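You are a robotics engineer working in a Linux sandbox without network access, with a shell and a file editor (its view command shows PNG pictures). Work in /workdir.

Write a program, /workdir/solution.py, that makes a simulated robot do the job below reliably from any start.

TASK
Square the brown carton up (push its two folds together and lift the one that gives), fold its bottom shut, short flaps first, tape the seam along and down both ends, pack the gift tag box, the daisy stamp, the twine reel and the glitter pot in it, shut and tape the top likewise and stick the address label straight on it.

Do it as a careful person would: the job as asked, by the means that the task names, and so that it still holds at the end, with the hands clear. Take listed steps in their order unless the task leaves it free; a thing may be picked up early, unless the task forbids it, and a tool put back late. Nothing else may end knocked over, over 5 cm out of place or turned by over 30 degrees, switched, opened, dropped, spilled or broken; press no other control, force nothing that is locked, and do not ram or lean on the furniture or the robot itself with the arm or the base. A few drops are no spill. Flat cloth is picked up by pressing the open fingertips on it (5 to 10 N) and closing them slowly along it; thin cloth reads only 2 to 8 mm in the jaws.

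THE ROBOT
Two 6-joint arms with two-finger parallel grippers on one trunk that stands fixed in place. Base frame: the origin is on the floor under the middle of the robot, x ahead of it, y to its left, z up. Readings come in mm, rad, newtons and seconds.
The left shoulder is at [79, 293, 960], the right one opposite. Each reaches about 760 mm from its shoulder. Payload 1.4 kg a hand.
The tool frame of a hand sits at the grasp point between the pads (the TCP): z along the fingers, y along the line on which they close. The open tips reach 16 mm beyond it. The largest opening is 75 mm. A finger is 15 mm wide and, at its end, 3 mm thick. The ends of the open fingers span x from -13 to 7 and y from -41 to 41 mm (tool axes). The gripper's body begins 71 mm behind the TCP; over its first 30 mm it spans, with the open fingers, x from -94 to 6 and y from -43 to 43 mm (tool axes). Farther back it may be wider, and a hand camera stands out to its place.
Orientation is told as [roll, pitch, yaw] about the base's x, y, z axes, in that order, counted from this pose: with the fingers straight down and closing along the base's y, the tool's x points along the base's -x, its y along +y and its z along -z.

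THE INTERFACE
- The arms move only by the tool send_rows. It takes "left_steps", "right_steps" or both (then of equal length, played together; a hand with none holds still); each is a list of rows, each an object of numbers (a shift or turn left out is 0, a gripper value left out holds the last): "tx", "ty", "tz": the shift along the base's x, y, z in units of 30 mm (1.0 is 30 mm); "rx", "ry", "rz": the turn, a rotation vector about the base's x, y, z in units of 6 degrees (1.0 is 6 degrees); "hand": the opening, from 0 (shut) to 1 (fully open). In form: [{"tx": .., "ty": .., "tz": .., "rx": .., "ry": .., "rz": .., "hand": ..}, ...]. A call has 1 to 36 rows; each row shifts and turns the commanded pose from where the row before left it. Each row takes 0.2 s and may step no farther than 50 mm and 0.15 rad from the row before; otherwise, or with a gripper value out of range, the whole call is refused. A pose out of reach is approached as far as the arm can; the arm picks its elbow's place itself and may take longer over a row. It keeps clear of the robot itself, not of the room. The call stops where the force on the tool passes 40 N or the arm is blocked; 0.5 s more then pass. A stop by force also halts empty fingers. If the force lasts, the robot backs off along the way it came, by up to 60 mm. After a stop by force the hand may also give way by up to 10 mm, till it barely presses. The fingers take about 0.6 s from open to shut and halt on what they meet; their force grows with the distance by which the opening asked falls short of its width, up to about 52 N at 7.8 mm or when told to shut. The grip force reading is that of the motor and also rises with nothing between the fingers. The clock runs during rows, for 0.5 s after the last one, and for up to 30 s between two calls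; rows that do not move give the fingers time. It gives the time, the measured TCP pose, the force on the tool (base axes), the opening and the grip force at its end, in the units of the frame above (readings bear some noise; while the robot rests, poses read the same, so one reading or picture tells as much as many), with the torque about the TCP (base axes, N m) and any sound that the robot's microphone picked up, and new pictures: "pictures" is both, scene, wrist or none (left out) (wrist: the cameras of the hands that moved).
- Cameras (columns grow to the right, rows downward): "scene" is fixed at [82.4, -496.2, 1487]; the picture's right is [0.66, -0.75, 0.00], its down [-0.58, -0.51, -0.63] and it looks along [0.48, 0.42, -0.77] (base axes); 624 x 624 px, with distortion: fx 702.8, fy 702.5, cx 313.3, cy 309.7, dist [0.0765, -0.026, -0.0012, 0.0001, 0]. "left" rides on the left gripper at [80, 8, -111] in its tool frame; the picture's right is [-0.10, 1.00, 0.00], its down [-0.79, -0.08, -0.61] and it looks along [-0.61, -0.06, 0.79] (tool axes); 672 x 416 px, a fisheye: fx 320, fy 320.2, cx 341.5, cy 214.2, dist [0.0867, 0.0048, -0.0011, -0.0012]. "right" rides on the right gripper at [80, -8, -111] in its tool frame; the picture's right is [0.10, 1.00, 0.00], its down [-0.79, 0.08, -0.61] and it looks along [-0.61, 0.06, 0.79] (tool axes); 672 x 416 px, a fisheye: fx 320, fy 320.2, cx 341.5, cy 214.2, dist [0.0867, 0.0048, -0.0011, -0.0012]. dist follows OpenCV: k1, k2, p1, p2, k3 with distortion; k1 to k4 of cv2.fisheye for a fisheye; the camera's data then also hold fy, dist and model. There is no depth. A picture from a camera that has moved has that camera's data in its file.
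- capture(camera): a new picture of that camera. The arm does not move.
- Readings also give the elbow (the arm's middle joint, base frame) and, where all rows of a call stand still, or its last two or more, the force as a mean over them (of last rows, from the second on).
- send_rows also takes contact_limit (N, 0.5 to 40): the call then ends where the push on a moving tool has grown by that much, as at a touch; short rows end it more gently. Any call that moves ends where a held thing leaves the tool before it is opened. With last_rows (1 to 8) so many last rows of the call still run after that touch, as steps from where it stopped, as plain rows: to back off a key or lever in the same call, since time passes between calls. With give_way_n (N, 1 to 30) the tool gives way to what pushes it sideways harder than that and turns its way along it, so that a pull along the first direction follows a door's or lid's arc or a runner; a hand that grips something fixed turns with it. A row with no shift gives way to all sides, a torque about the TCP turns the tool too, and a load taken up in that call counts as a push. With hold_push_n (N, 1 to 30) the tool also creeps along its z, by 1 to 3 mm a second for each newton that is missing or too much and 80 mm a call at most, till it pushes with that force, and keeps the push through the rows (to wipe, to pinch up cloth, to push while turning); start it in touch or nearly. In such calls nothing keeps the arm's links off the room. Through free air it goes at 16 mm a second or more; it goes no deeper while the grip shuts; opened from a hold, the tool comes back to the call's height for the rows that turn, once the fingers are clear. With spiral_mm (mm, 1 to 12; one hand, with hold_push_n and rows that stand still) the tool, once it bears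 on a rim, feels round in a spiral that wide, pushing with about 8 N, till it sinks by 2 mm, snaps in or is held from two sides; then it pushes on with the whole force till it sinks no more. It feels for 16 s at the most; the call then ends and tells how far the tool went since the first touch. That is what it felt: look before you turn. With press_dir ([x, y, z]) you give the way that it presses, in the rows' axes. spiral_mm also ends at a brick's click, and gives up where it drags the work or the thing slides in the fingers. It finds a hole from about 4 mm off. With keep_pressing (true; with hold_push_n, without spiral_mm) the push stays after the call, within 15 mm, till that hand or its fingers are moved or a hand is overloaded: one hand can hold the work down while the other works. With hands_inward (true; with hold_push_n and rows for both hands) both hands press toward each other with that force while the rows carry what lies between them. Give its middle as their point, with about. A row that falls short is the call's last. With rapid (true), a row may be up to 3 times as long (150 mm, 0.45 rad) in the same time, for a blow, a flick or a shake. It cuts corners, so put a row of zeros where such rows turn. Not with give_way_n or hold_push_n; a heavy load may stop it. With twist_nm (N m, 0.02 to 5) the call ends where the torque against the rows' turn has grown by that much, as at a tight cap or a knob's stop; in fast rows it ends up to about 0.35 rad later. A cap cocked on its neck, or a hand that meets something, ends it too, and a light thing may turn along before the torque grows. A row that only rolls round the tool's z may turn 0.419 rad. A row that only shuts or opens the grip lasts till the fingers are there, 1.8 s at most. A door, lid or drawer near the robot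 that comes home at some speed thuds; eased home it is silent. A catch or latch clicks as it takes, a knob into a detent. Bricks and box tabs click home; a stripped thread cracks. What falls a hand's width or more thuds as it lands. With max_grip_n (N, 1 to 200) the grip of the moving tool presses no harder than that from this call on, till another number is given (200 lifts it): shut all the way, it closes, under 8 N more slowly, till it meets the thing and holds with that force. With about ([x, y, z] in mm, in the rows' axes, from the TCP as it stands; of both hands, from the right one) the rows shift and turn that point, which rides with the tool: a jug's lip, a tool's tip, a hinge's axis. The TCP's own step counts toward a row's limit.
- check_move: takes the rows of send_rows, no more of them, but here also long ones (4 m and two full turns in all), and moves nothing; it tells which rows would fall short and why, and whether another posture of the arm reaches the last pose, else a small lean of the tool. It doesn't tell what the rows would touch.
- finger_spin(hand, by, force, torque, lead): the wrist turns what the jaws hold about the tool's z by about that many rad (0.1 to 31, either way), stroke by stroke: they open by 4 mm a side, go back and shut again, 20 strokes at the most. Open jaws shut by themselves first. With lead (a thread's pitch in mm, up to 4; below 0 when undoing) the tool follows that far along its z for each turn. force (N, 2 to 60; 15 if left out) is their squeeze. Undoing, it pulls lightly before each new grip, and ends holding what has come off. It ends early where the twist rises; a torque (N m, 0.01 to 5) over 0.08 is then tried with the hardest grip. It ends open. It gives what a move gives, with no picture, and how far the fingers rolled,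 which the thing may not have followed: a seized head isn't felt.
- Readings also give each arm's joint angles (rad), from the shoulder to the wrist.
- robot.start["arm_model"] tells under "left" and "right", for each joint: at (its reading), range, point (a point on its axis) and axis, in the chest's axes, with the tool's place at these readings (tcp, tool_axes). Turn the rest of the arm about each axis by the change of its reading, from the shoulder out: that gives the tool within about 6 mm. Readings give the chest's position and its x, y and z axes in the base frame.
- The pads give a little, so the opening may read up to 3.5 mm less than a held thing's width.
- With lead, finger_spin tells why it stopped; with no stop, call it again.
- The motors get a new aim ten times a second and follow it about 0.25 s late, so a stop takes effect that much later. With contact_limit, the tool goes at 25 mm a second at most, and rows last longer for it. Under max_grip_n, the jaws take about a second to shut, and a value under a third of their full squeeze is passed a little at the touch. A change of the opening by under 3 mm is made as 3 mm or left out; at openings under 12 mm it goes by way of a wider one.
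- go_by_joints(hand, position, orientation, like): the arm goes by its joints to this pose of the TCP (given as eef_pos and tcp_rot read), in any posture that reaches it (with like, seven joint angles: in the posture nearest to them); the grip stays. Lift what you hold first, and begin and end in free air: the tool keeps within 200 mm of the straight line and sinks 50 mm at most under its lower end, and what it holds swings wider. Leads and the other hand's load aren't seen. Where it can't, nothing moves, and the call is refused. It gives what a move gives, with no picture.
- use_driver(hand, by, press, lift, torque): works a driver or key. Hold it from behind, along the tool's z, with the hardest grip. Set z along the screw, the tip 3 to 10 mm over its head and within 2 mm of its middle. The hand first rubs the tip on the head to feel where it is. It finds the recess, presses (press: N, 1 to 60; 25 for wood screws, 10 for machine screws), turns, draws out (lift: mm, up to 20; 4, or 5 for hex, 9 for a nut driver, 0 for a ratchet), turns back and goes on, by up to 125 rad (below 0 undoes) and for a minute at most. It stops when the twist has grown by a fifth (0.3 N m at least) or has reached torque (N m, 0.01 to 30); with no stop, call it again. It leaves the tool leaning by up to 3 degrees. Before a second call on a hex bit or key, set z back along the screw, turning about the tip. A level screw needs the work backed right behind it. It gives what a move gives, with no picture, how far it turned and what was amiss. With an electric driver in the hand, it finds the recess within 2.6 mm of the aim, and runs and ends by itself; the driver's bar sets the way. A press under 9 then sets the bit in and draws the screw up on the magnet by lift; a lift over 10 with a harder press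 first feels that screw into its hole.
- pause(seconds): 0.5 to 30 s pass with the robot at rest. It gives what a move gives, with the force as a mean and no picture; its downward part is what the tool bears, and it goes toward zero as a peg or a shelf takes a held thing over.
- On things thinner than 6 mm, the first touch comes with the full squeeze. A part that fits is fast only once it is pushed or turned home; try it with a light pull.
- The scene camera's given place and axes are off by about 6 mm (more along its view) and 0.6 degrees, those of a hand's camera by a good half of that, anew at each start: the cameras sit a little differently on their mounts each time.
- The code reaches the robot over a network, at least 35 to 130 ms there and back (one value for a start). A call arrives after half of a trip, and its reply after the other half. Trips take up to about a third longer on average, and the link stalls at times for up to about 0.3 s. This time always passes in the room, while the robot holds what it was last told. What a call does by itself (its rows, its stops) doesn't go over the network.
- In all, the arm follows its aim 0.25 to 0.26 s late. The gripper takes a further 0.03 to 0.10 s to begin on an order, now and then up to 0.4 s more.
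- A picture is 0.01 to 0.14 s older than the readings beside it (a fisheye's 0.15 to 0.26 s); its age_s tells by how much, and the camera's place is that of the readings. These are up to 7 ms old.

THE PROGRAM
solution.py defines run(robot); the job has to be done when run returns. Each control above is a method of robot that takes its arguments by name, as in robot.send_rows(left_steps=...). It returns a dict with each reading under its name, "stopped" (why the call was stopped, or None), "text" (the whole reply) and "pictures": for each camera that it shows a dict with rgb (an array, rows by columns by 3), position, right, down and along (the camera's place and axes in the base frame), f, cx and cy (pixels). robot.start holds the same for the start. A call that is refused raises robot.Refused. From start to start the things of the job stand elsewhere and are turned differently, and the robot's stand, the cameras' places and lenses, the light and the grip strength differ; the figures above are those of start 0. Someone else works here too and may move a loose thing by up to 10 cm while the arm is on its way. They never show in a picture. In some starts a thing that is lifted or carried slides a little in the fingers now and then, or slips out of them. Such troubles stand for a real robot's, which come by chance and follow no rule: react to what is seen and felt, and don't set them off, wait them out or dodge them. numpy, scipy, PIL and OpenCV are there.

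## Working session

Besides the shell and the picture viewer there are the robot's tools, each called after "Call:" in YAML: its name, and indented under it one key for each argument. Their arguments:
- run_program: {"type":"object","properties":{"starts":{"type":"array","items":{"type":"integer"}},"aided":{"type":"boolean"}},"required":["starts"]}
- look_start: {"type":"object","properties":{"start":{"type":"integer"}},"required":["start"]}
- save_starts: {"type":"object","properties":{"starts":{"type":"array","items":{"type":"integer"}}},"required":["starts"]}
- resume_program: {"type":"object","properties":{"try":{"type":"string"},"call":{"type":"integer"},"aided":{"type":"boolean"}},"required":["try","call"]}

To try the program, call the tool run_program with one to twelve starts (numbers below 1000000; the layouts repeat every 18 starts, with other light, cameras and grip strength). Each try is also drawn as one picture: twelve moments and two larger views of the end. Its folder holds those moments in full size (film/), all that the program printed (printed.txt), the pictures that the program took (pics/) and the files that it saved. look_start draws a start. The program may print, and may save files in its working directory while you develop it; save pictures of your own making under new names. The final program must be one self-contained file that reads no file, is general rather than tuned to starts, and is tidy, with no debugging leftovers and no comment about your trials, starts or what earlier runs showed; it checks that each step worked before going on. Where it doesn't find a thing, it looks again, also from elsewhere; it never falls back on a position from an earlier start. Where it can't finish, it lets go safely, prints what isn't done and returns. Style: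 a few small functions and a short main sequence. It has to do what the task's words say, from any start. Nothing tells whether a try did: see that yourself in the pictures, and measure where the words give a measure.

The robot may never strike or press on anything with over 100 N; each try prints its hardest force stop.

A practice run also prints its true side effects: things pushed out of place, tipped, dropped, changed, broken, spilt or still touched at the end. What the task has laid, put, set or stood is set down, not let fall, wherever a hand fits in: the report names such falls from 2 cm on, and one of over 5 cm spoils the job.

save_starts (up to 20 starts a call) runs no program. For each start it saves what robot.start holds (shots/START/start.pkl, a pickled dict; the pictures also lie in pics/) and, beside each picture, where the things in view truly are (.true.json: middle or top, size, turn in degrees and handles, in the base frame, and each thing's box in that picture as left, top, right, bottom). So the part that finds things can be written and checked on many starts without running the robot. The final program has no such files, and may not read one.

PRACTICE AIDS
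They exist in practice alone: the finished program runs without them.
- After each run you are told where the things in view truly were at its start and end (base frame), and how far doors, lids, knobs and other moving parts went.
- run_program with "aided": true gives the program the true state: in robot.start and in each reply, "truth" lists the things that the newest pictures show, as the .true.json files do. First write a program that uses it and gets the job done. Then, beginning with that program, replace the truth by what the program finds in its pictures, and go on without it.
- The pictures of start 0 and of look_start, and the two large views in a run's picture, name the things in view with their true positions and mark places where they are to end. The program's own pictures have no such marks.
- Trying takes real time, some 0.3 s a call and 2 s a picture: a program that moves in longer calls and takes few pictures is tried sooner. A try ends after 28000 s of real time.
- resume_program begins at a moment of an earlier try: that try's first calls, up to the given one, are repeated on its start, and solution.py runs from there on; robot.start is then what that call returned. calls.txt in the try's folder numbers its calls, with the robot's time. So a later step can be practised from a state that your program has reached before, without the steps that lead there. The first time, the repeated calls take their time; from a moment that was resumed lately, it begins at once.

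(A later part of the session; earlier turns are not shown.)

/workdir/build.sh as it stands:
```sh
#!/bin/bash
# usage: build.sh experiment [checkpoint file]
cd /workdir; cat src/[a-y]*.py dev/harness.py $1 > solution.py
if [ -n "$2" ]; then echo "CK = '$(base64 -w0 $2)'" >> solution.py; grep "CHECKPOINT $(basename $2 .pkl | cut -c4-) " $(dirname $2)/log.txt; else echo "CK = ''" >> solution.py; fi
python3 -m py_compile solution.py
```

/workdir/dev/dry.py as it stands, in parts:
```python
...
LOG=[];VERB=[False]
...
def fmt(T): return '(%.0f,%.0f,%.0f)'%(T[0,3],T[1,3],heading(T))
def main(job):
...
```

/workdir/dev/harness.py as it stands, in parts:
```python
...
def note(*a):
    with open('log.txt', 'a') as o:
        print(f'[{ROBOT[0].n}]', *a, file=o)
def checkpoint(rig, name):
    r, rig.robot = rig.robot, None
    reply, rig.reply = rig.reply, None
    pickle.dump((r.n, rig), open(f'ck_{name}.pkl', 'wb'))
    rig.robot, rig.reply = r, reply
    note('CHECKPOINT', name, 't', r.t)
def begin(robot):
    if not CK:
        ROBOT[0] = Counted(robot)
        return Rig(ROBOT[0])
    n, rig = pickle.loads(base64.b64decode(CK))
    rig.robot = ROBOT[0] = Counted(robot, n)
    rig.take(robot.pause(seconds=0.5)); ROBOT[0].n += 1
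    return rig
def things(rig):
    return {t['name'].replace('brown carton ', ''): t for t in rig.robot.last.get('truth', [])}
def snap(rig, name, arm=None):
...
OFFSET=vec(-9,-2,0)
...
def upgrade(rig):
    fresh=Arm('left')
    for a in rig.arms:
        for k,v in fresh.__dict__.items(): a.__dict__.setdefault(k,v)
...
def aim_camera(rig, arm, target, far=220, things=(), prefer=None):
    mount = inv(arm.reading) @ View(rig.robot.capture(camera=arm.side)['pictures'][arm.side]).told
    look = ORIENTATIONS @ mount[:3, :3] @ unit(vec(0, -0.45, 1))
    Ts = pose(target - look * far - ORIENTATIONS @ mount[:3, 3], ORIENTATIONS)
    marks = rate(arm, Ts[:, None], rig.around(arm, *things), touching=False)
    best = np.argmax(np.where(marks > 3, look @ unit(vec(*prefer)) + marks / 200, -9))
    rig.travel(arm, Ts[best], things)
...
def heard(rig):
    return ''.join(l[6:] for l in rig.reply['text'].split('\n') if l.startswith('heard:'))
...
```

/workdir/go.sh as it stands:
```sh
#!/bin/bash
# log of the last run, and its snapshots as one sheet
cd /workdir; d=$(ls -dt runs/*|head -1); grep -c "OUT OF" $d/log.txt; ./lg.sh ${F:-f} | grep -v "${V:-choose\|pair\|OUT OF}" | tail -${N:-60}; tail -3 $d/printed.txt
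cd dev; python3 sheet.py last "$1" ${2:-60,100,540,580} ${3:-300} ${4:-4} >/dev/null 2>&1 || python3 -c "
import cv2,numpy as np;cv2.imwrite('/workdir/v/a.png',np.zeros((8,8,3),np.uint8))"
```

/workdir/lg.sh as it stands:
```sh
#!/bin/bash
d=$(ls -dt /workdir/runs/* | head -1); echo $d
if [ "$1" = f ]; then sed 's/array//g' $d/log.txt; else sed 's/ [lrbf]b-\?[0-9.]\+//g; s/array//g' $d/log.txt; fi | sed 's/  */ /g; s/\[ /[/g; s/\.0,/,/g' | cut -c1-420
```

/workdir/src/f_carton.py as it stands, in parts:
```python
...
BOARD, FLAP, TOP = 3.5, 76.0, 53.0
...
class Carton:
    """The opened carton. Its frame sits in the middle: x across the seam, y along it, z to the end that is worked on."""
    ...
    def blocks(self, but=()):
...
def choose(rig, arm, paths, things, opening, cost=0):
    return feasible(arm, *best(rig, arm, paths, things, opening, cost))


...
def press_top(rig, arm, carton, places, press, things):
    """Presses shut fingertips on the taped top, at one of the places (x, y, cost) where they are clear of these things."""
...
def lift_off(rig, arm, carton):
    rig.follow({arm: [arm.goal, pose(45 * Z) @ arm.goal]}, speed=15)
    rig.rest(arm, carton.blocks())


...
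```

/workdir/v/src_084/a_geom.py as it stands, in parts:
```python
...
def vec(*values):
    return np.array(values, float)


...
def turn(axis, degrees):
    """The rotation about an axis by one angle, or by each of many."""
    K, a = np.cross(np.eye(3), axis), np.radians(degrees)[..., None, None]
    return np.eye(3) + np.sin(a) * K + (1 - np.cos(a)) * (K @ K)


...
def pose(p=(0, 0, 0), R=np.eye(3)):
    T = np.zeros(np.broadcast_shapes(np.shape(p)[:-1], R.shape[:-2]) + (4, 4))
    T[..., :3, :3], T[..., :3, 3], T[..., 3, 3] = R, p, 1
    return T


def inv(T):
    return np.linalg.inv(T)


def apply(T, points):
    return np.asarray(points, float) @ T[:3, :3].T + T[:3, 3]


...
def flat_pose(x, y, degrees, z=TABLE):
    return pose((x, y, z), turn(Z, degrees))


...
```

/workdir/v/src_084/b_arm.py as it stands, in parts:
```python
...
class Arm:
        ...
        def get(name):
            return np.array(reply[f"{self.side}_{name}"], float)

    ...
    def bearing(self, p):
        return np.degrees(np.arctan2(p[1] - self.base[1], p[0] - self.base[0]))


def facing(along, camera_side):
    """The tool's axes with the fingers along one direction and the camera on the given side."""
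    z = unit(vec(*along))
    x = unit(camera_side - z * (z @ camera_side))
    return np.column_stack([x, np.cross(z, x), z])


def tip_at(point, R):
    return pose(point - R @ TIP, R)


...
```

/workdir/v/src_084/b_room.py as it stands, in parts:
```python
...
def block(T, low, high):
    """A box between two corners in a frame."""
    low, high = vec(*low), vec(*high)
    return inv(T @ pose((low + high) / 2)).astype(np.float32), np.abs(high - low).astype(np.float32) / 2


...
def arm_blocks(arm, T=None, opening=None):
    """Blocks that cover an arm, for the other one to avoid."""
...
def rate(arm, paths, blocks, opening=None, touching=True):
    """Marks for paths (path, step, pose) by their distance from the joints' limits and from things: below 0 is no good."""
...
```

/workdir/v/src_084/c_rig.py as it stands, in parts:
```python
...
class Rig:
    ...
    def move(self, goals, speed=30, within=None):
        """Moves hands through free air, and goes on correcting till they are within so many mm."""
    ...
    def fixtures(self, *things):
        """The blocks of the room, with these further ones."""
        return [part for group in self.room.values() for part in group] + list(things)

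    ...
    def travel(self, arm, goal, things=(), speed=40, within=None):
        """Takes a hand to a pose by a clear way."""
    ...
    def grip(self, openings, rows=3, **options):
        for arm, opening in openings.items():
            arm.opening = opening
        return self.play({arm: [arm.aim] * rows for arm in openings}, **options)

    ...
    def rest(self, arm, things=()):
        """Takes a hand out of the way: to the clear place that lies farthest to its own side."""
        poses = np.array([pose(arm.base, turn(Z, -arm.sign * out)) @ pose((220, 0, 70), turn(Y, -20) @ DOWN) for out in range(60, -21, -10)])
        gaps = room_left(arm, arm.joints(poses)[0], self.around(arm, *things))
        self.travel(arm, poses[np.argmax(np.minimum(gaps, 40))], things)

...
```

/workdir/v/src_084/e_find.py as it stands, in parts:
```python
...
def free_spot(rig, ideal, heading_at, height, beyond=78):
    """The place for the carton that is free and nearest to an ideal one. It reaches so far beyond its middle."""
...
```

View /workdir/v/a.png

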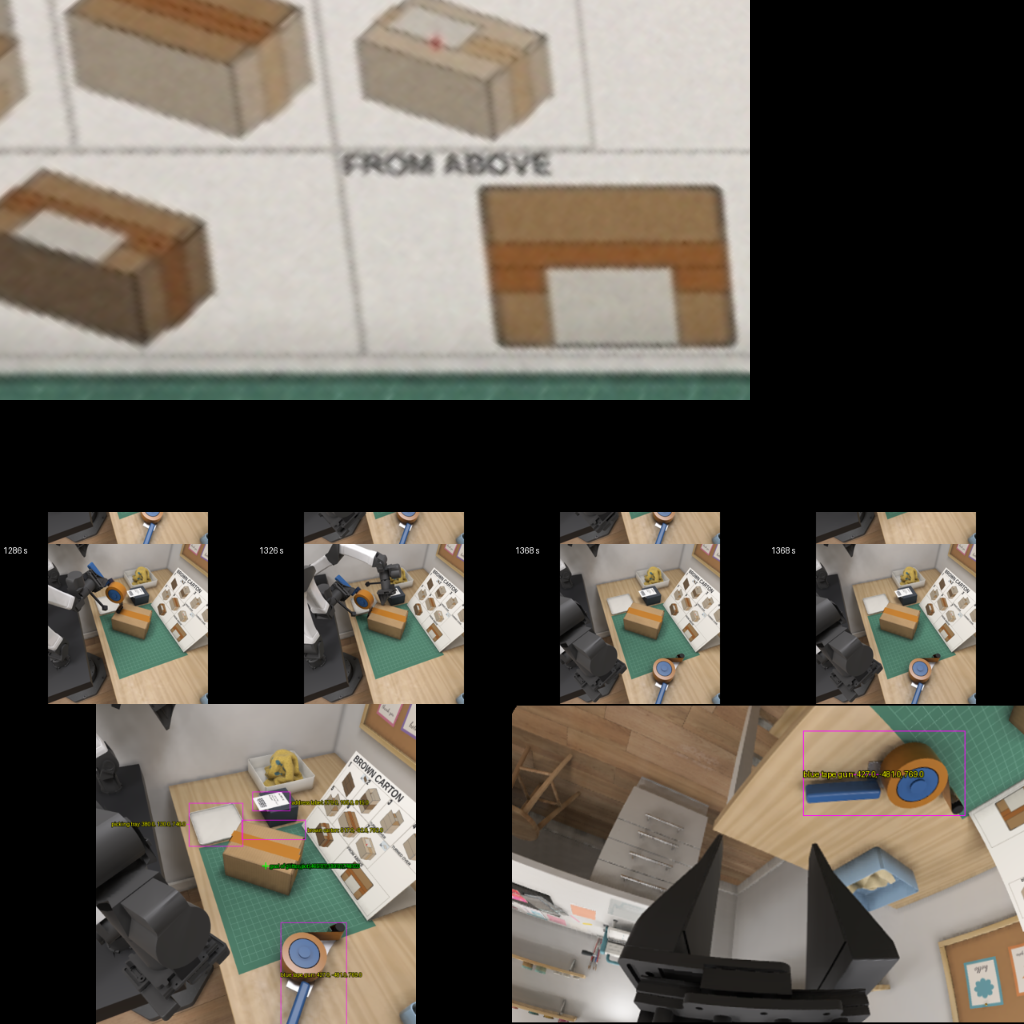

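```bash
cd /workdir/dev; cat > t41.py <<'E'
from dry import *
def job(rig,d,f):
    L,R=rig.arms
    rig.room['goods']=[]
    B=free_spot(rig,(455,-120),lambda p:R.bearing(p)+27,53); c=Carton(B)
    for k in c.folds: c.folds[k]=90
    lab=d['label']; LOG.append(fmt(lab)+' B'+fmt(B))
    room=[p for n,gr in rig.room.items() if n!='feeder' for p in gr]+rig.room['feeder'][:1]+c.blocks()
    for name,F,arms,yaws in (('pick',lab,rig.arms,(0,-20,20)),('lay',B@pose((35,0,TOP+4),turn(Z,-90)),[L],(0,-20,20))):
      for arm in arms:
        LOG.append('| %s %s'%(name,arm.side[0]))
        for yaw in yaws:
            dips=np.arange(5,80,5.)
            best_=99
            for side in (1,-1):
                Rs=F[:3,:3]@turn(Y,dips)@turn(Z,yaw)@facing(X,side*Y)
                P=tip_at(apply(F,(-44,0,0)),Rs)
                paths=np.stack([P@pose(-30*Z),P],1)
                m=rate(arm,paths,room,0.2)
                if (m>1.5).any(): best_=min(best_,dips[m>1.5][0])
            LOG.append('%d'%best_)
main(job)
E
OMP_NUM_THREADS=1 python3 t41.py all | sort -n
```

```text
0 (610,172,2) B(456,-119,52) | pick l 10 15 5 | pick r 5 5 15 | lay l 40 45 45 t0 cpu0
1 (495,143,-4) B(440,-121,52) | pick l 20 25 10 | pick r 5 99 5 | lay l 40 45 45 t0 cpu0
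2 (501,184,-0) B(457,-118,52) | pick l 20 25 10 | pick r 5 99 5 | lay l 40 45 45 t0 cpu0
3 (604,150,1) B(453,-120,52) | pick l 10 15 15 | pick r 5 5 20 | lay l 40 45 45 t0 cpu0
4 (671,102,8) B(482,-120,50) | pick l 20 5 30 | pick r 20 5 30 | lay l 40 45 45 t0 cpu0
5 (420,503,41) B(591,28,59) | pick l 25 35 15 | pick r 99 99 99 | lay l 40 45 45 t0 cpu0
6 (546,169,-1) B(457,-118,52) | pick l 15 20 10 | pick r 5 99 5 | lay l 40 45 45 t0 cpu0
7 (596,93,5) B(454,-118,52) | pick l 30 15 55 | pick r 30 5 40 | lay l 40 45 45 t0 cpu0
8 (548,102,-3) B(457,-130,50) | pick l 15 20 70 | pick r 5 99 40 | lay l 40 45 45 t0 cpu0
9 (548,162,-14) B(454,-119,52) | pick l 20 15 15 | pick r 5 99 5 | lay l 40 45 45 t0 cpu0
10 (463,166,-14) B(400,-121,55) | pick l 30 25 25 | pick r 99 99 20 | lay l 40 45 45 t0 cpu0
11 (653,160,-4) B(464,-119,51) | pick l 10 10 5 | pick r 5 99 5 | lay l 40 45 45 t0 cpu0
12 (512,215,5) B(453,-118,52) | pick l 20 25 10 | pick r 5 99 5 | lay l 40 45 45 t0 cpu0
13 (377,494,36) B(566,-31,55) | pick l 40 35 20 | pick r 99 99 99 | lay l 40 45 45 t0 cpu0
14 (431,517,45) B(596,26,58) | pick l 20 30 10 | pick r 99 99 99 | lay l 40 45 45 t0 cpu0
15 (647,86,-5) B(465,-124,50) | pick l 10 10 30 | pick r 10 5 30 | lay l 40 45 45 t0 cpu0
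16 (569,103,0) B(454,-125,51) | pick l 20 20 55 | pick r 5 5 40 | lay l 40 45 45 t0 cpu0
17 (569,103,-0) B(453,-125,51) | pick l 20 20 55 | pick r 5 5 40 | lay l 40 45 45 t0 cpu0
```

```bash
cd /workdir; cat > dev/e8.py <<'E'
STOP=None
def lab(rig):
    t=things(rig).get('address label'); return t and (t['centre'],t['yaw'],t['tilt'],t['size'],t['foot_top_z'])
def job(rig):
    L,R=rig.arms; c=rig.carton
    F=flat_pose(570,103,0,815)
    aim_camera(rig,R,apply(F,(-20,0,10)),230,c.blocks(),(0.25,1,-.55))
    snap(rig,'before',R)
    rig.room['feeder']=rig.room['feeder'][:1]
    dips=np.arange(20,46,5.)
    Rs=np.concatenate([F[:3,:3]@turn(Y,dips)@facing(X,s*Y) for s in (1,-1)])
    P=tip_at(apply(F,(-44,0,0)),Rs)
    paths=np.stack([pose(-35*F[:3,0])@P,P,pose(70*Z)@P],1)
    plan=choose(rig,L,paths,c.blocks(),0.35,np.tile(dips,2)/5)
    rig.grip({L:.35})
    rig.travel(L,plan[0],c.blocks()+[block(F,(-57,-38,-2),(0,38,3))],within=1.5)
    snap(rig,'pre',L)
    rig.move({L:plan[1]},speed=8,within=1.5)
    snap(rig,'at',L);snap(rig,'at',R)
    rig.grip({L:0},rows=6); note('width',L.width)
    snap(rig,'grip',R);note(lab(rig))
    for up,back in ((15,0),(35,5),(70,15)):
        rig.move({L:pose(up*Z-back*F[:3,0])@plan[1]},speed=6)
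        snap(rig,f'up{up}',R);note(lab(rig),L.force,heard(rig))
    snap(rig,'up',L);snap(rig,'up');note(lab(rig))
    rig.g=inv(F)@plan[1]
    checkpoint(rig,'held')
def run(robot):
    rig=begin(robot); upgrade(rig)
    try: job(rig)
    except SystemExit: pass
    except Trouble as e: note('TROUBLE',e); snap(rig,'trouble')
E
./build.sh dev/e8.py runs/086_start16/ck_label.pkl; cat dev/sheet.py
```

```text
[825] CHECKPOINT label t 1368.1
from common import *
import re
d=sorted(glob.glob('/workdir/runs/*'),key=os.path.getmtime)[-1] if sys.argv[1]=='last' else '/workdir/runs/'+sys.argv[1]
fs=sorted(glob.glob(d+'/s_*.png'))
sel=sys.argv[2] if len(sys.argv)>2 else ''
if sel: fs=[fs[int(i)] for i in sel.split(',') if int(i)<len(fs)]
crop=[int(x) for x in sys.argv[3].split(',')] if len(sys.argv)>3 else [60,100,540,580]
size=int(sys.argv[4]) if len(sys.argv)>4 else 380
cols=int(sys.argv[5]) if len(sys.argv)>5 else 4
ims=[]
for f in fs:
    im=cv2.imread(f)[...,::-1]
    if im.shape[0]==624: im=im[crop[1]:crop[3],crop[0]:crop[2]]
    im=cv2.resize(im,(size,int(size*im.shape[0]/im.shape[1])),interpolation=cv2.INTER_AREA if size<im.shape[1] else cv2.INTER_CUBIC)
    cv2.putText(im,os.path.basename(f)[2:-4],(3,14),0,.5,(255,255,0),1);ims.append(im)
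save('a',grid(ims,cols));print(d)
```

Call:
resume_program:
  try: "runs/086_start16"
  call: 825
  aided: true

```text
start 16: the program ran to its end; ended at 1407 s after 30 calls; force stops 0; side effects: order label is still touched; picture: runs/087_start16/film.png
truly, at the start (base frame, mm): brown carton middle [425.0, -140.0, 742.0], turned -90.0 degrees; gift tag box middle [422.0, 160.0, 758.0], turned -90.0 degrees; brown carton inside top [380.0, -140.0, 818.0], turned -90.0 degrees; daisy stamp middle [338.0, 83.0, 756.0], turned -90.0 degrees; twine reel middle [338.0, 167.0, 761.0], turned -90.0 degrees; glitter pot middle [422.0, 75.0, 761.0], turned -90.0 degrees; address label middle [579.0, 105.0, 815.0], turned -90.0 degrees; brown carton left bottom flap middle [340.0, -110.0, 748.0], turned to 0.0 degrees (shut 90.0, open 0.0); brown carton front bottom flap middle [336.0, -140.0, 742.0], turned to 0.0 degrees (shut 90.0, open 0.0); picking tray middle [380.0, 125.0, 746.0], turned -90.0 degrees; brown carton left wall middle [425.0, -110.0, 748.0], turned to 2.0 degrees (shut 90.0, open 0.0); brown carton back bottom flap middle [336.0, -290.0, 751.0], turned to 0.0 degrees (shut 90.0, open 0.0); brown carton left top flap middle [510.0, -110.0, 748.0], turned to 0.0 degrees (shut 90.0, open 0.0); brown carton back wall middle [425.0, -290.0, 751.0], turned to 178.0 degrees (shut 90.0, open 0.0); brown carton front top flap middle [514.0, -140.0, 742.0], turned to 0.0 degrees (shut 90.0, open 0.0); brown carton right bottom flap middle [340.0, -320.0, 744.0], turned to -0.0 degrees (shut 90.0, open 0.0)
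truly, at the end (base frame, mm): brown carton middle [517.0, -62.0, 792.0], turned -42.0 degrees; address label middle [557.0, 108.0, 862.0], turned -89.0 degrees; label feeder middle [605.0, 105.0, 777.0], turned -90.0 degrees; brown carton front top flap middle [491.0, -91.0, 843.0], turned to 90.3 degrees (shut 90.0, open 0.0); brown carton left top flap middle [418.0, -74.0, 839.0], turned to 90.7 degrees (shut 90.0, open 0.0); brown carton left wall middle [388.0, -50.0, 792.0], turned to 87.4 degrees (shut 90.0, open 0.0); picking tray middle [380.0, 130.0, 746.0], turned -89.0 degrees; brown carton back top flap middle [444.0, -152.0, 843.0], turned to 90.1 degrees (shut 90.0, open 0.0); brown carton right top flap middle [518.0, -168.0, 839.0], turned to 90.1 degrees (shut 90.0, open 0.0); brown carton back wall middle [419.0, -181.0, 792.0], turned to 92.6 degrees (shut 90.0, open 0.0); brown carton right wall middle [547.0, -193.0, 792.0], turned to 87.4 degrees (shut 90.0, open 0.0); yellow t-shirt middle [718.0, 315.0, 778.0], its own corners (two of the hem, then the upper outer ends) [[750.0, 218.0, 747.0], [753.0, 310.0, 745.0], [790.0, 384.0, 748.0], [623.0, 281.0, 745.0]], the middle of its top edge [678.0, 410.0, 755.0], 23% lying open; sorting tub middle [707.0, 317.0, 770.0], turned 0.0 degrees; carton leaflet middle [765.0, -195.0, 873.0], turned -90.0 degrees
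truly, parts that move: brown carton left bottom flap turns from 90 (shut) to 0 (open) degrees: 0 at the start, 0 to 89.7 on the way, 89.7 at the end; brown carton front bottom flap turns from 90 (shut) to 0 (open) degrees: 0 at the start, 0 to 90 on the way, 90 at the end; brown carton left wall turns from 90 (shut) to 0 (open) degrees: 2 at the start, 2 to 87.5 on the way, 87.4 at the end; brown carton back bottom flap turns from 90 (shut) to 0 (open) degrees: 0 at the start, 0 to 90 on the way, 90 at the end; brown carton left top flap turns from 90 (shut) to 0 (open) degrees: 0 at the start, 0 to 154.5 on the way, 90.7 at the end; brown carton back wall turns from 90 (shut) to 0 (open) degrees: 178 at the start, 92.5 to 178 on the way, 92.6 at the end; brown carton front top flap turns from 90 (shut) to 0 (open) degrees: 0 at the start, -0.5 to 90.3 on the way, 90.3 at the end; brown carton right bottom flap turns from 90 (shut) to 0 (open) degrees: -0 at the start, -0 to 89.7 on the way, 89.7 at the end
```

```bash
cd /workdir; F=x V="zzz" N=40 ./go.sh "" 100,60,560,520 400 4 | cut -c1-190
```

```text
0
/workdir/runs/087_start16
[831] before ([517, -62, 792.0], -42, 90) ft90 lt91 bt90 rt90 lw87 bw93 rw87 | L [282.6 337.8 1013.6] [1.1 -0.5 2.2] R [494.5 62.9 898.9] [-3. -2.9 -0.4]
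[831] choose left 7 of 12 mark 3.8 cost 4.0 along [94. 0. -34.2] cam [0. -100. 0.]
[835] pre ([517, -62, 792.0], -42, 90) ft90 lt91 bt90 rt90 lw87 bw93 rw87 | L [490.9 103.4 814.6] [0.5 -0.1 2.5] R [493.9 64. 898.1] [-3.2 -2.6 0.2]
[838] at ([517, -62, 792.0], -42, 90) ft90 lt91 bt90 rt90 lw87 bw93 rw87 | L [526.5 102.1 815.8] [-2.3 0.2 2.2] R [493.9 64. 898.1] [-2.4 -2.3 0.6]
[840] at ([517, -62, 792.0], -42, 90) ft90 lt91 bt90 rt90 lw87 bw93 rw87 | L [526.5 102.1 815.8] [-2.6 -0.5 2. ] R [494.4 64.3 899. ] [-3.2 -2.7 0.2]
[841] width 0.4
[843] grip ([517, -62, 792.0], -42, 90) ft90 lt91 bt90 rt90 lw87 bw93 rw87 | L [527.8 102.2 820.8] [-3.8 1.5 2.2] R [494.4 64.3 899. ] [-2.7 -2.6 -0.3]
[843] ([580, 105, 821.0], -90, 0, [76, 114, 0.0], [815, 828.0])
[846] up15 ([517, -62, 792.0], -42, 90) ft90 lt91 bt90 rt90 lw87 bw93 rw87 | L [524.9 104.4 826. ] [1.2 -0.8 -2.8] R [494.4 64.3 899. ] [-3.2 -1.7 0.2]
[846] ([577, 107, 824.0], -90, 5, [76, 114, 0.0], [815, 832.0]) [1.2 -0.8 -2.8] 
[849] up35 ([517, -62, 792.0], -42, 90) ft90 lt91 bt90 rt90 lw87 bw93 rw87 | L [521.3 102.5 850. ] [2.4 -0.5 -3.3] R [494.4 64.3 899. ] [-2.5 -2.2 0.4]
[849] ([572, 108, 835.0], -89, 22, [76, 114, 0.0], [815, 856.0]) [2.4 -0.5 -3.3] 
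[852] up70 ([517, -62, 792.0], -42, 90) ft90 lt91 bt90 rt90 lw87 bw93 rw87 | L [511.3 102.5 885.8] [3. -0.5 -2.5] R [494.9 64.6 899.8] [-2.5 -1.3 0.1]
[852] ([558, 108, 862.0], -89, 34, [76, 114, 0.0], [833, 891.0]) [3. -0.5 -2.5] 
[854] up ([517, -62, 792.0], -42, 90) ft90 lt91 bt90 rt90 lw87 bw93 rw87 | L [511.3 102.5 885.8] [2.5 0.2 -2.6] R [494.8 64.6 899.3] [-2. -2. 0.5]
[855] up ([517, -62, 792.0], -42, 90) ft90 lt91 bt90 rt90 lw87 bw93 rw87 | L [511.3 102.5 885.8] [2.5 0.2 -2.6] R [494.8 64.6 899.3] [-2. -2. 0.5]
[855] ([557, 108, 862.0], -89, 34, [76, 114, 0.0], [833, 891.0])
[855] CHECKPOINT held t 1406.9
```

View /workdir/v/a.png

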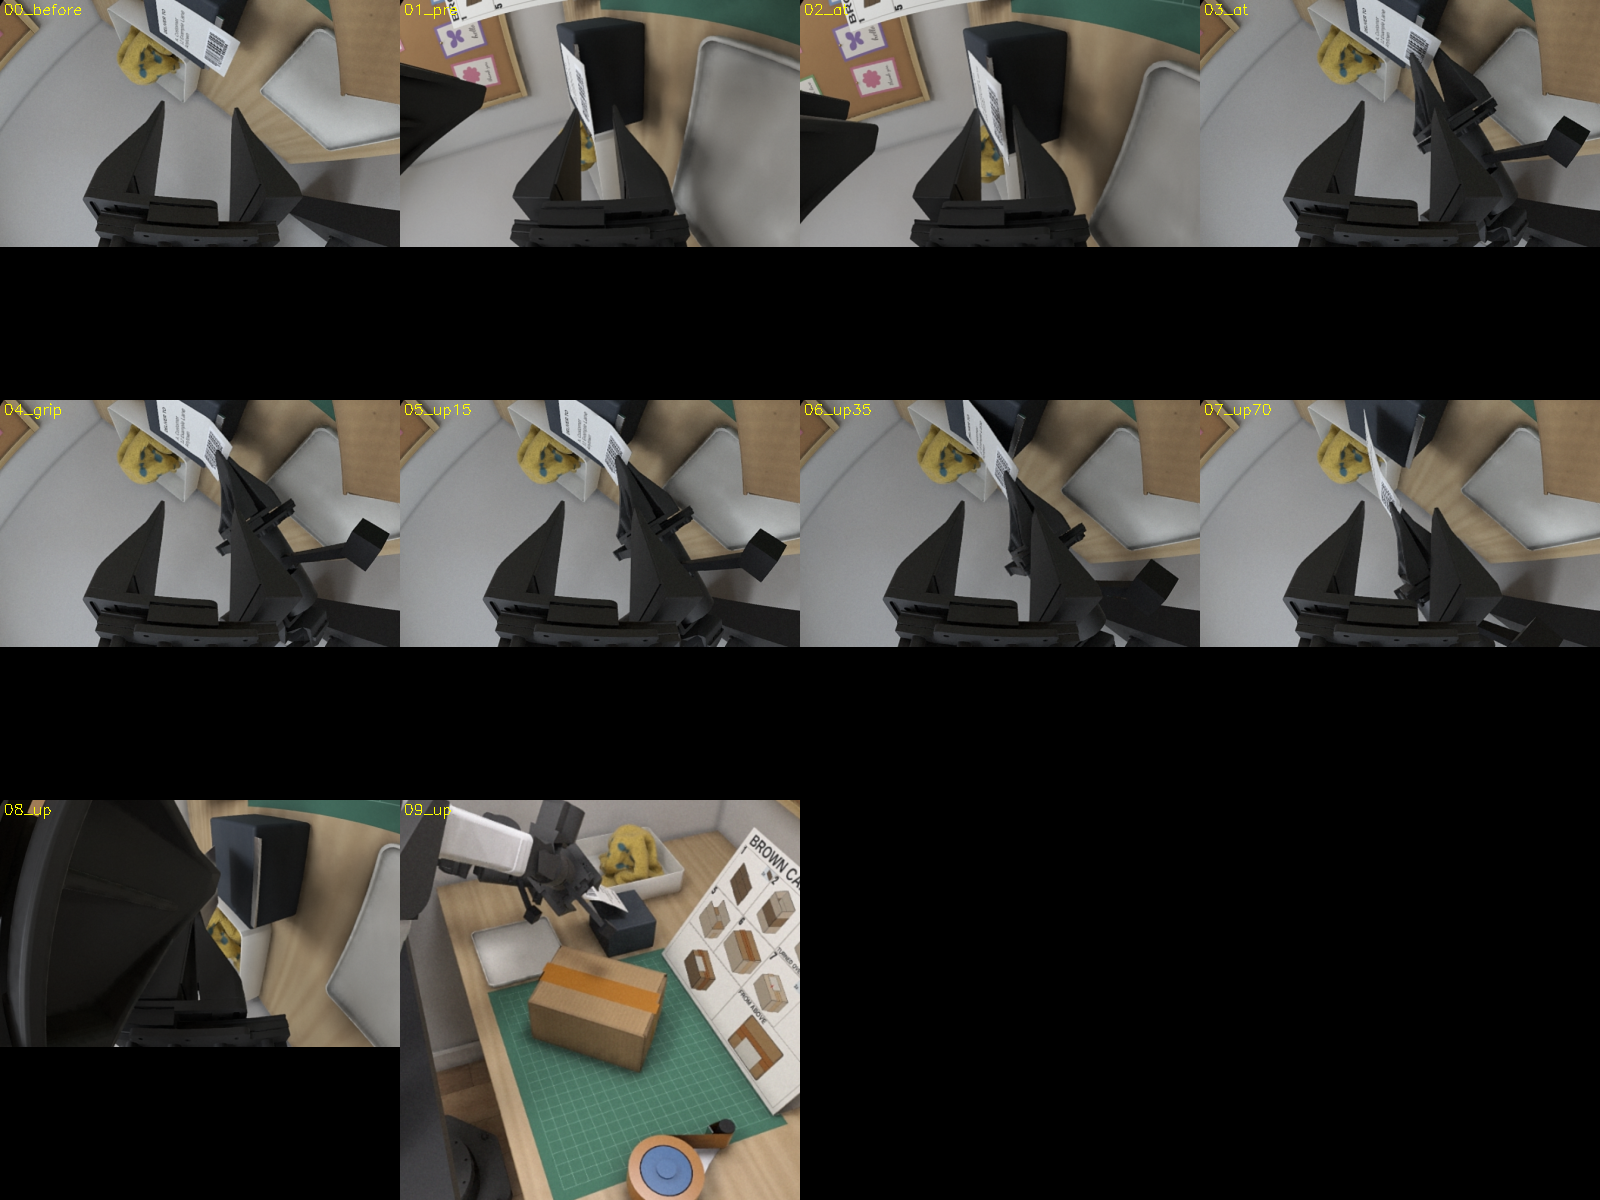

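```bash
cd /workdir; cat > dev/e8.py <<'E'
STOP=None
def lab(rig):
    t=things(rig).get('address label'); return t and (apply(inv(rig.carton.T),vec(*t['centre'])+OFFSET),t['yaw'],t['tilt'],t['foot_top_z'],heard(rig))
def job(rig):
    L,R=rig.arms; c=rig.carton
    rig.rest(R,c.blocks())
    F=c.T@pose((35,0,TOP),turn(Z,-90))
    arcs=vec(50,50,40,30,20,10,3); lifts=vec(30,0,0,0,0,0,0)
    tips=apply(F,(57,0,0)+turn(Y,arcs)@vec(-99,0,0)+lifts[:,None]*Z)
    dips=np.arange(25,51,5.)
    paths=tip_at(tips,(F[:3,:3]@turn(Y,dips)@facing(X,-Y))[:,None])
    note(rate(L,paths,rig.fixtures(*c.blocks()),0.05))
    plan=choose(rig,L,paths,c.blocks(),0.05,dips/5)
    L.held=vec([0,0,50,40],[0,0,90,45])
    rig.travel(L,plan[0],c.blocks(),speed=25,within=2); L.held=np.zeros((0,4))
    snap(rig,'over');note(lab(rig))
    for k,T in enumerate(plan[1:]):
        rig.move({L:T},speed=6,within=2)
        snap(rig,f'lay{k}',L if k%2 else None);note(lab(rig))
    press_top(rig,R,c,vec([35,-5,0]),8,arm_blocks(L))
    snap(rig,'pressed');note(lab(rig))
    rig.grip({L:.12});snap(rig,'open',L);note(lab(rig))
    for back in (10,20,40):
        rig.move({L:pose(-back*F[:3,0]+back/4*Z)@plan[-1]},speed=5);snap(rig,f'back{back}',L);note(lab(rig),L.force)
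    lift_off(rig,R,c);snap(rig,'off',L);snap(rig,'off');note(lab(rig))
    checkpoint(rig,'laid')
def run(robot):
    rig=begin(robot); upgrade(rig)
    try: job(rig)
    except SystemExit: pass
    except Trouble as e: note('TROUBLE',e); snap(rig,'trouble')
E
./build.sh dev/e8.py runs/087_start16/ck_held.pkl
```

```text
[855] CHECKPOINT held t 1406.9
```

Call:
resume_program:
  try: "runs/087_start16"
  call: 855
  aided: true

```text
start 16: the program ran to its end; ended at 1473 s after 51 calls; force stops 0; side effects: carton front top is still touched; picture: runs/088_start16/film.png
truly, at the start (base frame, mm): brown carton middle [425.0, -140.0, 742.0], turned -90.0 degrees; gift tag box middle [422.0, 160.0, 758.0], turned -90.0 degrees; brown carton inside top [380.0, -140.0, 818.0], turned -90.0 degrees; daisy stamp middle [338.0, 83.0, 756.0], turned -90.0 degrees; twine reel middle [338.0, 167.0, 761.0], turned -90.0 degrees; glitter pot middle [422.0, 75.0, 761.0], turned -90.0 degrees; address label middle [579.0, 105.0, 815.0], turned -90.0 degrees; brown carton left bottom flap middle [340.0, -110.0, 748.0], turned to 0.0 degrees (shut 90.0, open 0.0); brown carton front bottom flap middle [336.0, -140.0, 742.0], turned to 0.0 degrees (shut 90.0, open 0.0); picking tray middle [380.0, 125.0, 746.0], turned -90.0 degrees; brown carton left wall middle [425.0, -110.0, 748.0], turned to 2.0 degrees (shut 90.0, open 0.0); brown carton back bottom flap middle [336.0, -290.0, 751.0], turned to 0.0 degrees (shut 90.0, open 0.0); brown carton left top flap middle [510.0, -110.0, 748.0], turned to 0.0 degrees (shut 90.0, open 0.0); brown carton back wall middle [425.0, -290.0, 751.0], turned to 178.0 degrees (shut 90.0, open 0.0); brown carton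 front top flap middle [514.0, -140.0, 742.0], turned to 0.0 degrees (shut 90.0, open 0.0); brown carton right bottom flap middle [340.0, -320.0, 744.0], turned to -0.0 degrees (shut 90.0, open 0.0)
truly, at the end (base frame, mm): brown carton middle [524.0, -56.0, 792.0], turned -39.0 degrees; address label middle [501.0, -86.0, 845.0], turned -129.0 degrees; brown carton left top flap middle [425.0, -73.0, 839.0], turned to 90.7 degrees (shut 90.0, open 0.0); brown carton left wall middle [395.0, -50.0, 792.0], turned to 87.5 degrees (shut 90.0, open 0.0); brown carton front top flap middle [499.0, -86.0, 843.0], turned to 90.3 degrees (shut 90.0, open 0.0); brown carton back top flap middle [455.0, -149.0, 843.0], turned to 89.7 degrees (shut 90.0, open 0.0); brown carton back wall middle [431.0, -179.0, 792.0], turned to 92.5 degrees (shut 90.0, open 0.0); brown carton back bottom flap middle [455.0, -150.0, 742.0], turned to 90.0 degrees (shut 90.0, open 0.0); brown carton right top flap middle [530.0, -162.0, 839.0], turned to 90.0 degrees (shut 90.0, open 0.0); picking tray middle [380.0, 130.0, 746.0], turned -89.0 degrees; brown carton right wall middle [560.0, -185.0, 792.0], turned to 87.5 degrees (shut 90.0, open 0.0); label feeder middle [605.0, 105.0, 777.0], turned -90.0 degrees; blue tape gun middle [427.0, -481.0, 769.0], turned 44.0 degrees; carton leaflet middle [765.0, -195.0, 873.0], turned -90.0 degrees
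truly, parts that move: brown carton left bottom flap turns from 90 (shut) to 0 (open) degrees: 0 at the start, 0 to 0 on the way, 0 at the end; brown carton front bottom flap turns from 90 (shut) to 0 (open) degrees: 0 at the start, 0 to 0 on the way, 0 at the end; brown carton left wall turns from 90 (shut) to 0 (open) degrees: 2 at the start, 2 to 87.5 on the way, 87.5 at the end; brown carton back bottom flap turns from 90 (shut) to 0 (open) degrees: 0 at the start, 0 to 90 on the way, 90 at the end; brown carton left top flap turns from 90 (shut) to 0 (open) degrees: 0 at the start, 0 to 90.7 on the way, 90.7 at the end; brown carton back wall turns from 90 (shut) to 0 (open) degrees: 178 at the start, 92.5 to 178 on the way, 92.5 at the end; brown carton front top flap turns from 90 (shut) to 0 (open) degrees: 0 at the start, 0 to 90.3 on the way, 90.3 at the end; brown carton right bottom flap turns from 90 (shut) to 0 (open) degrees: -0 at the start, -0 to -0 on the way, -0 at the end
```

```bash
cd /workdir; F=x V="zzz" N=44 ./go.sh "" 150,150,500,400 380 4 | sed 's/ft90.*| L/L/' | cut -c1-190
```

```text
0
/workdir/runs/088_start16
[858] [1.9 3.2 4.2 5. 5.6 6.1]
[858] choose left 6 of 6 mark 4.2 cost 7.0 along [60.9 -54.8 -57.4] cam [-66.9 -74.3 0. ]
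[861] over ([517, -62, 792.0], -42, 90) L [474.5 -91.2 951.5] [-2.8 2.9 -1.1] R [175.8 -495.4 1016.8] [0.9 -0.7 1.8]
[861] (([42.1, -25.8, 130. ]), -131, 47, [882, 962.0], '')
[863] lay0 ([517, -62, 792.0], -42, 90) L [476.4 -91.1 922.2] [-0.8 0.4 2. ] R [175.8 -495.4 1016.8] [2.1 -1.7 0.7]
[863] (([41.4, -26.5, 101. ]), -132, 47, [853, 933.0], '')
[867] lay1 ([517, -62, 792.0], -42, 90) L [465.6 -82.3 909.4] [2.7 -1.6 -0.5] R [175.8 -495.4 1016.8] [1. -1.8 0.8]
[867] (([39.8, -15.8, 90. ]), -132, 43, [844, 919.0], '')
[869] lay2 ([517, -62, 792.0], -42, 90) L [458.7 -76.8 896.1] [1.5 -2.1 1.4] R [175.4 -495.7 1016.8] [2. -0.5 0.9]
[869] (([38.6, -11.5, 83. ]), -132, 33, [844, 906.0], '')
[872] lay3 ([517, -62, 792.0], -42, 90) lt91 L [453. -71. 880.8] [-0.5 -1.5 1.1] R [175.4 -495.7 1016.8] [2.8 -1.1 1.1]
[872] (([38.8, -7.2, 76. ]), -132, 24, [844, 891.0], '')
[874] lay4 ([517, -62, 792.0], -42, 90) lt91 L [450.2 -68.4 862.2] [0.3 -0.7 2.3] R [175.4 -495.7 1016.8] [1.6 -1. 1.2]
[874] (([39. , -4.4, 67. ]), -132, 7, [844, 873.0], '')
[880] lay5 ([518, -63, 792.0], -42, 90) lt91 L [451.5 -69.2 855.5] [-2.6 0.9 5.8] R [175.1 -495.4 1016.2] [0.8 -1.5 1. ]
[880] (([39.6, -6.5, 63. ]), -132, 1, [844, 866.0], '')
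[880] choose right 256 of 1539 mark 7.5 cost 0.0 along [45.5 45.5 -76.6] cam [-54.2 -54.2 -64.3]
[880] press at [42.6 -5.4 59.4] 0.0
[885] [521, -60, 792.0] -41.0 90 ft90 lt91 bt90 rt90 lw87 r [6.1 1.5 -0.3] [3.1 1.7 -7.6]
[888] [522, -59, 792.0] -41.0 90 ft90 lt91 bt90 rt90 lw88 r [5.3 0.3 -1.3] [4.9 2.4 -12.4]
[889] pressed ([522, -59, 792.0], -41, 90) L [454.2 -67.2 854.7] [0.1 -0.2 3.2] R [483.9 -93.3 852.7] [-6.3 -2.9 16.6]
[889] (([45.2, -6.8, 63. ]), -130, 0, [844, 866.0], '')
[892] open ([523, -57, 792.0], -40, 90) L [453.3 -65. 849. ] [-0.7 1.2 2.7] R [486.1 -91.7 852.6] [-5.8 -2.7 16.3]
[892] (([47.5, -4.8, 58. ]), -129, 0, [844, 856.0], '')
[895] back10 ([523, -57, 792.0], -39, 90) L [446.6 -58.6 850. ] [4.2 -2.7 0.7] R [486.5 -91.5 852.9] [-6. -3.1 16. ]
[895] (([47.5, -4.8, 55. ]), -129, 0, [844, 851.0], '') [4.2 -2.7 0.7]
[898] back20 ([523, -57, 792.0], -39, 90) L [433.1 -52.6 849.9] [3.2 -1.5 -1.5] R [486.5 -91.5 852.9] [-5.8 -2.6 16.2]
[898] (([47.5, -4.8, 53. ]), -129, 0, [844, 845.0], '') [3.2 -1.5 -1.5]
[901] back40 ([523, -56, 792.0], -39, 90) L [413.6 -36.5 850.1] [3.1 -2.4 -1.4] R [486.9 -91.3 853.1] [-6.3 -2.8 16. ]
[901] (([48.2, -4.2, 53. ]), -129, 0, [844, 845.0], '') [3.1 -2.4 -1.4]
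[905] off ([524, -56, 792.0], -39, 90) lt91 L [412.6 -36.2 850. ] [2.4 -2.4 -1.5] R [174.1 -497.9 1015.3] [1.1 -0.6 1.1]
[906] off ([524, -56, 792.0], -39, 90) lt91 L [412.6 -36.2 850. ] [2.4 -2.4 -1.5] R [174.1 -497.9 1015.3] [1.1 -0.6 1.1]
[906] (([48.2, -4.2, 53. ]), -129, 0, [844, 845.0], '')
[906] CHECKPOINT laid t 1472.8
```

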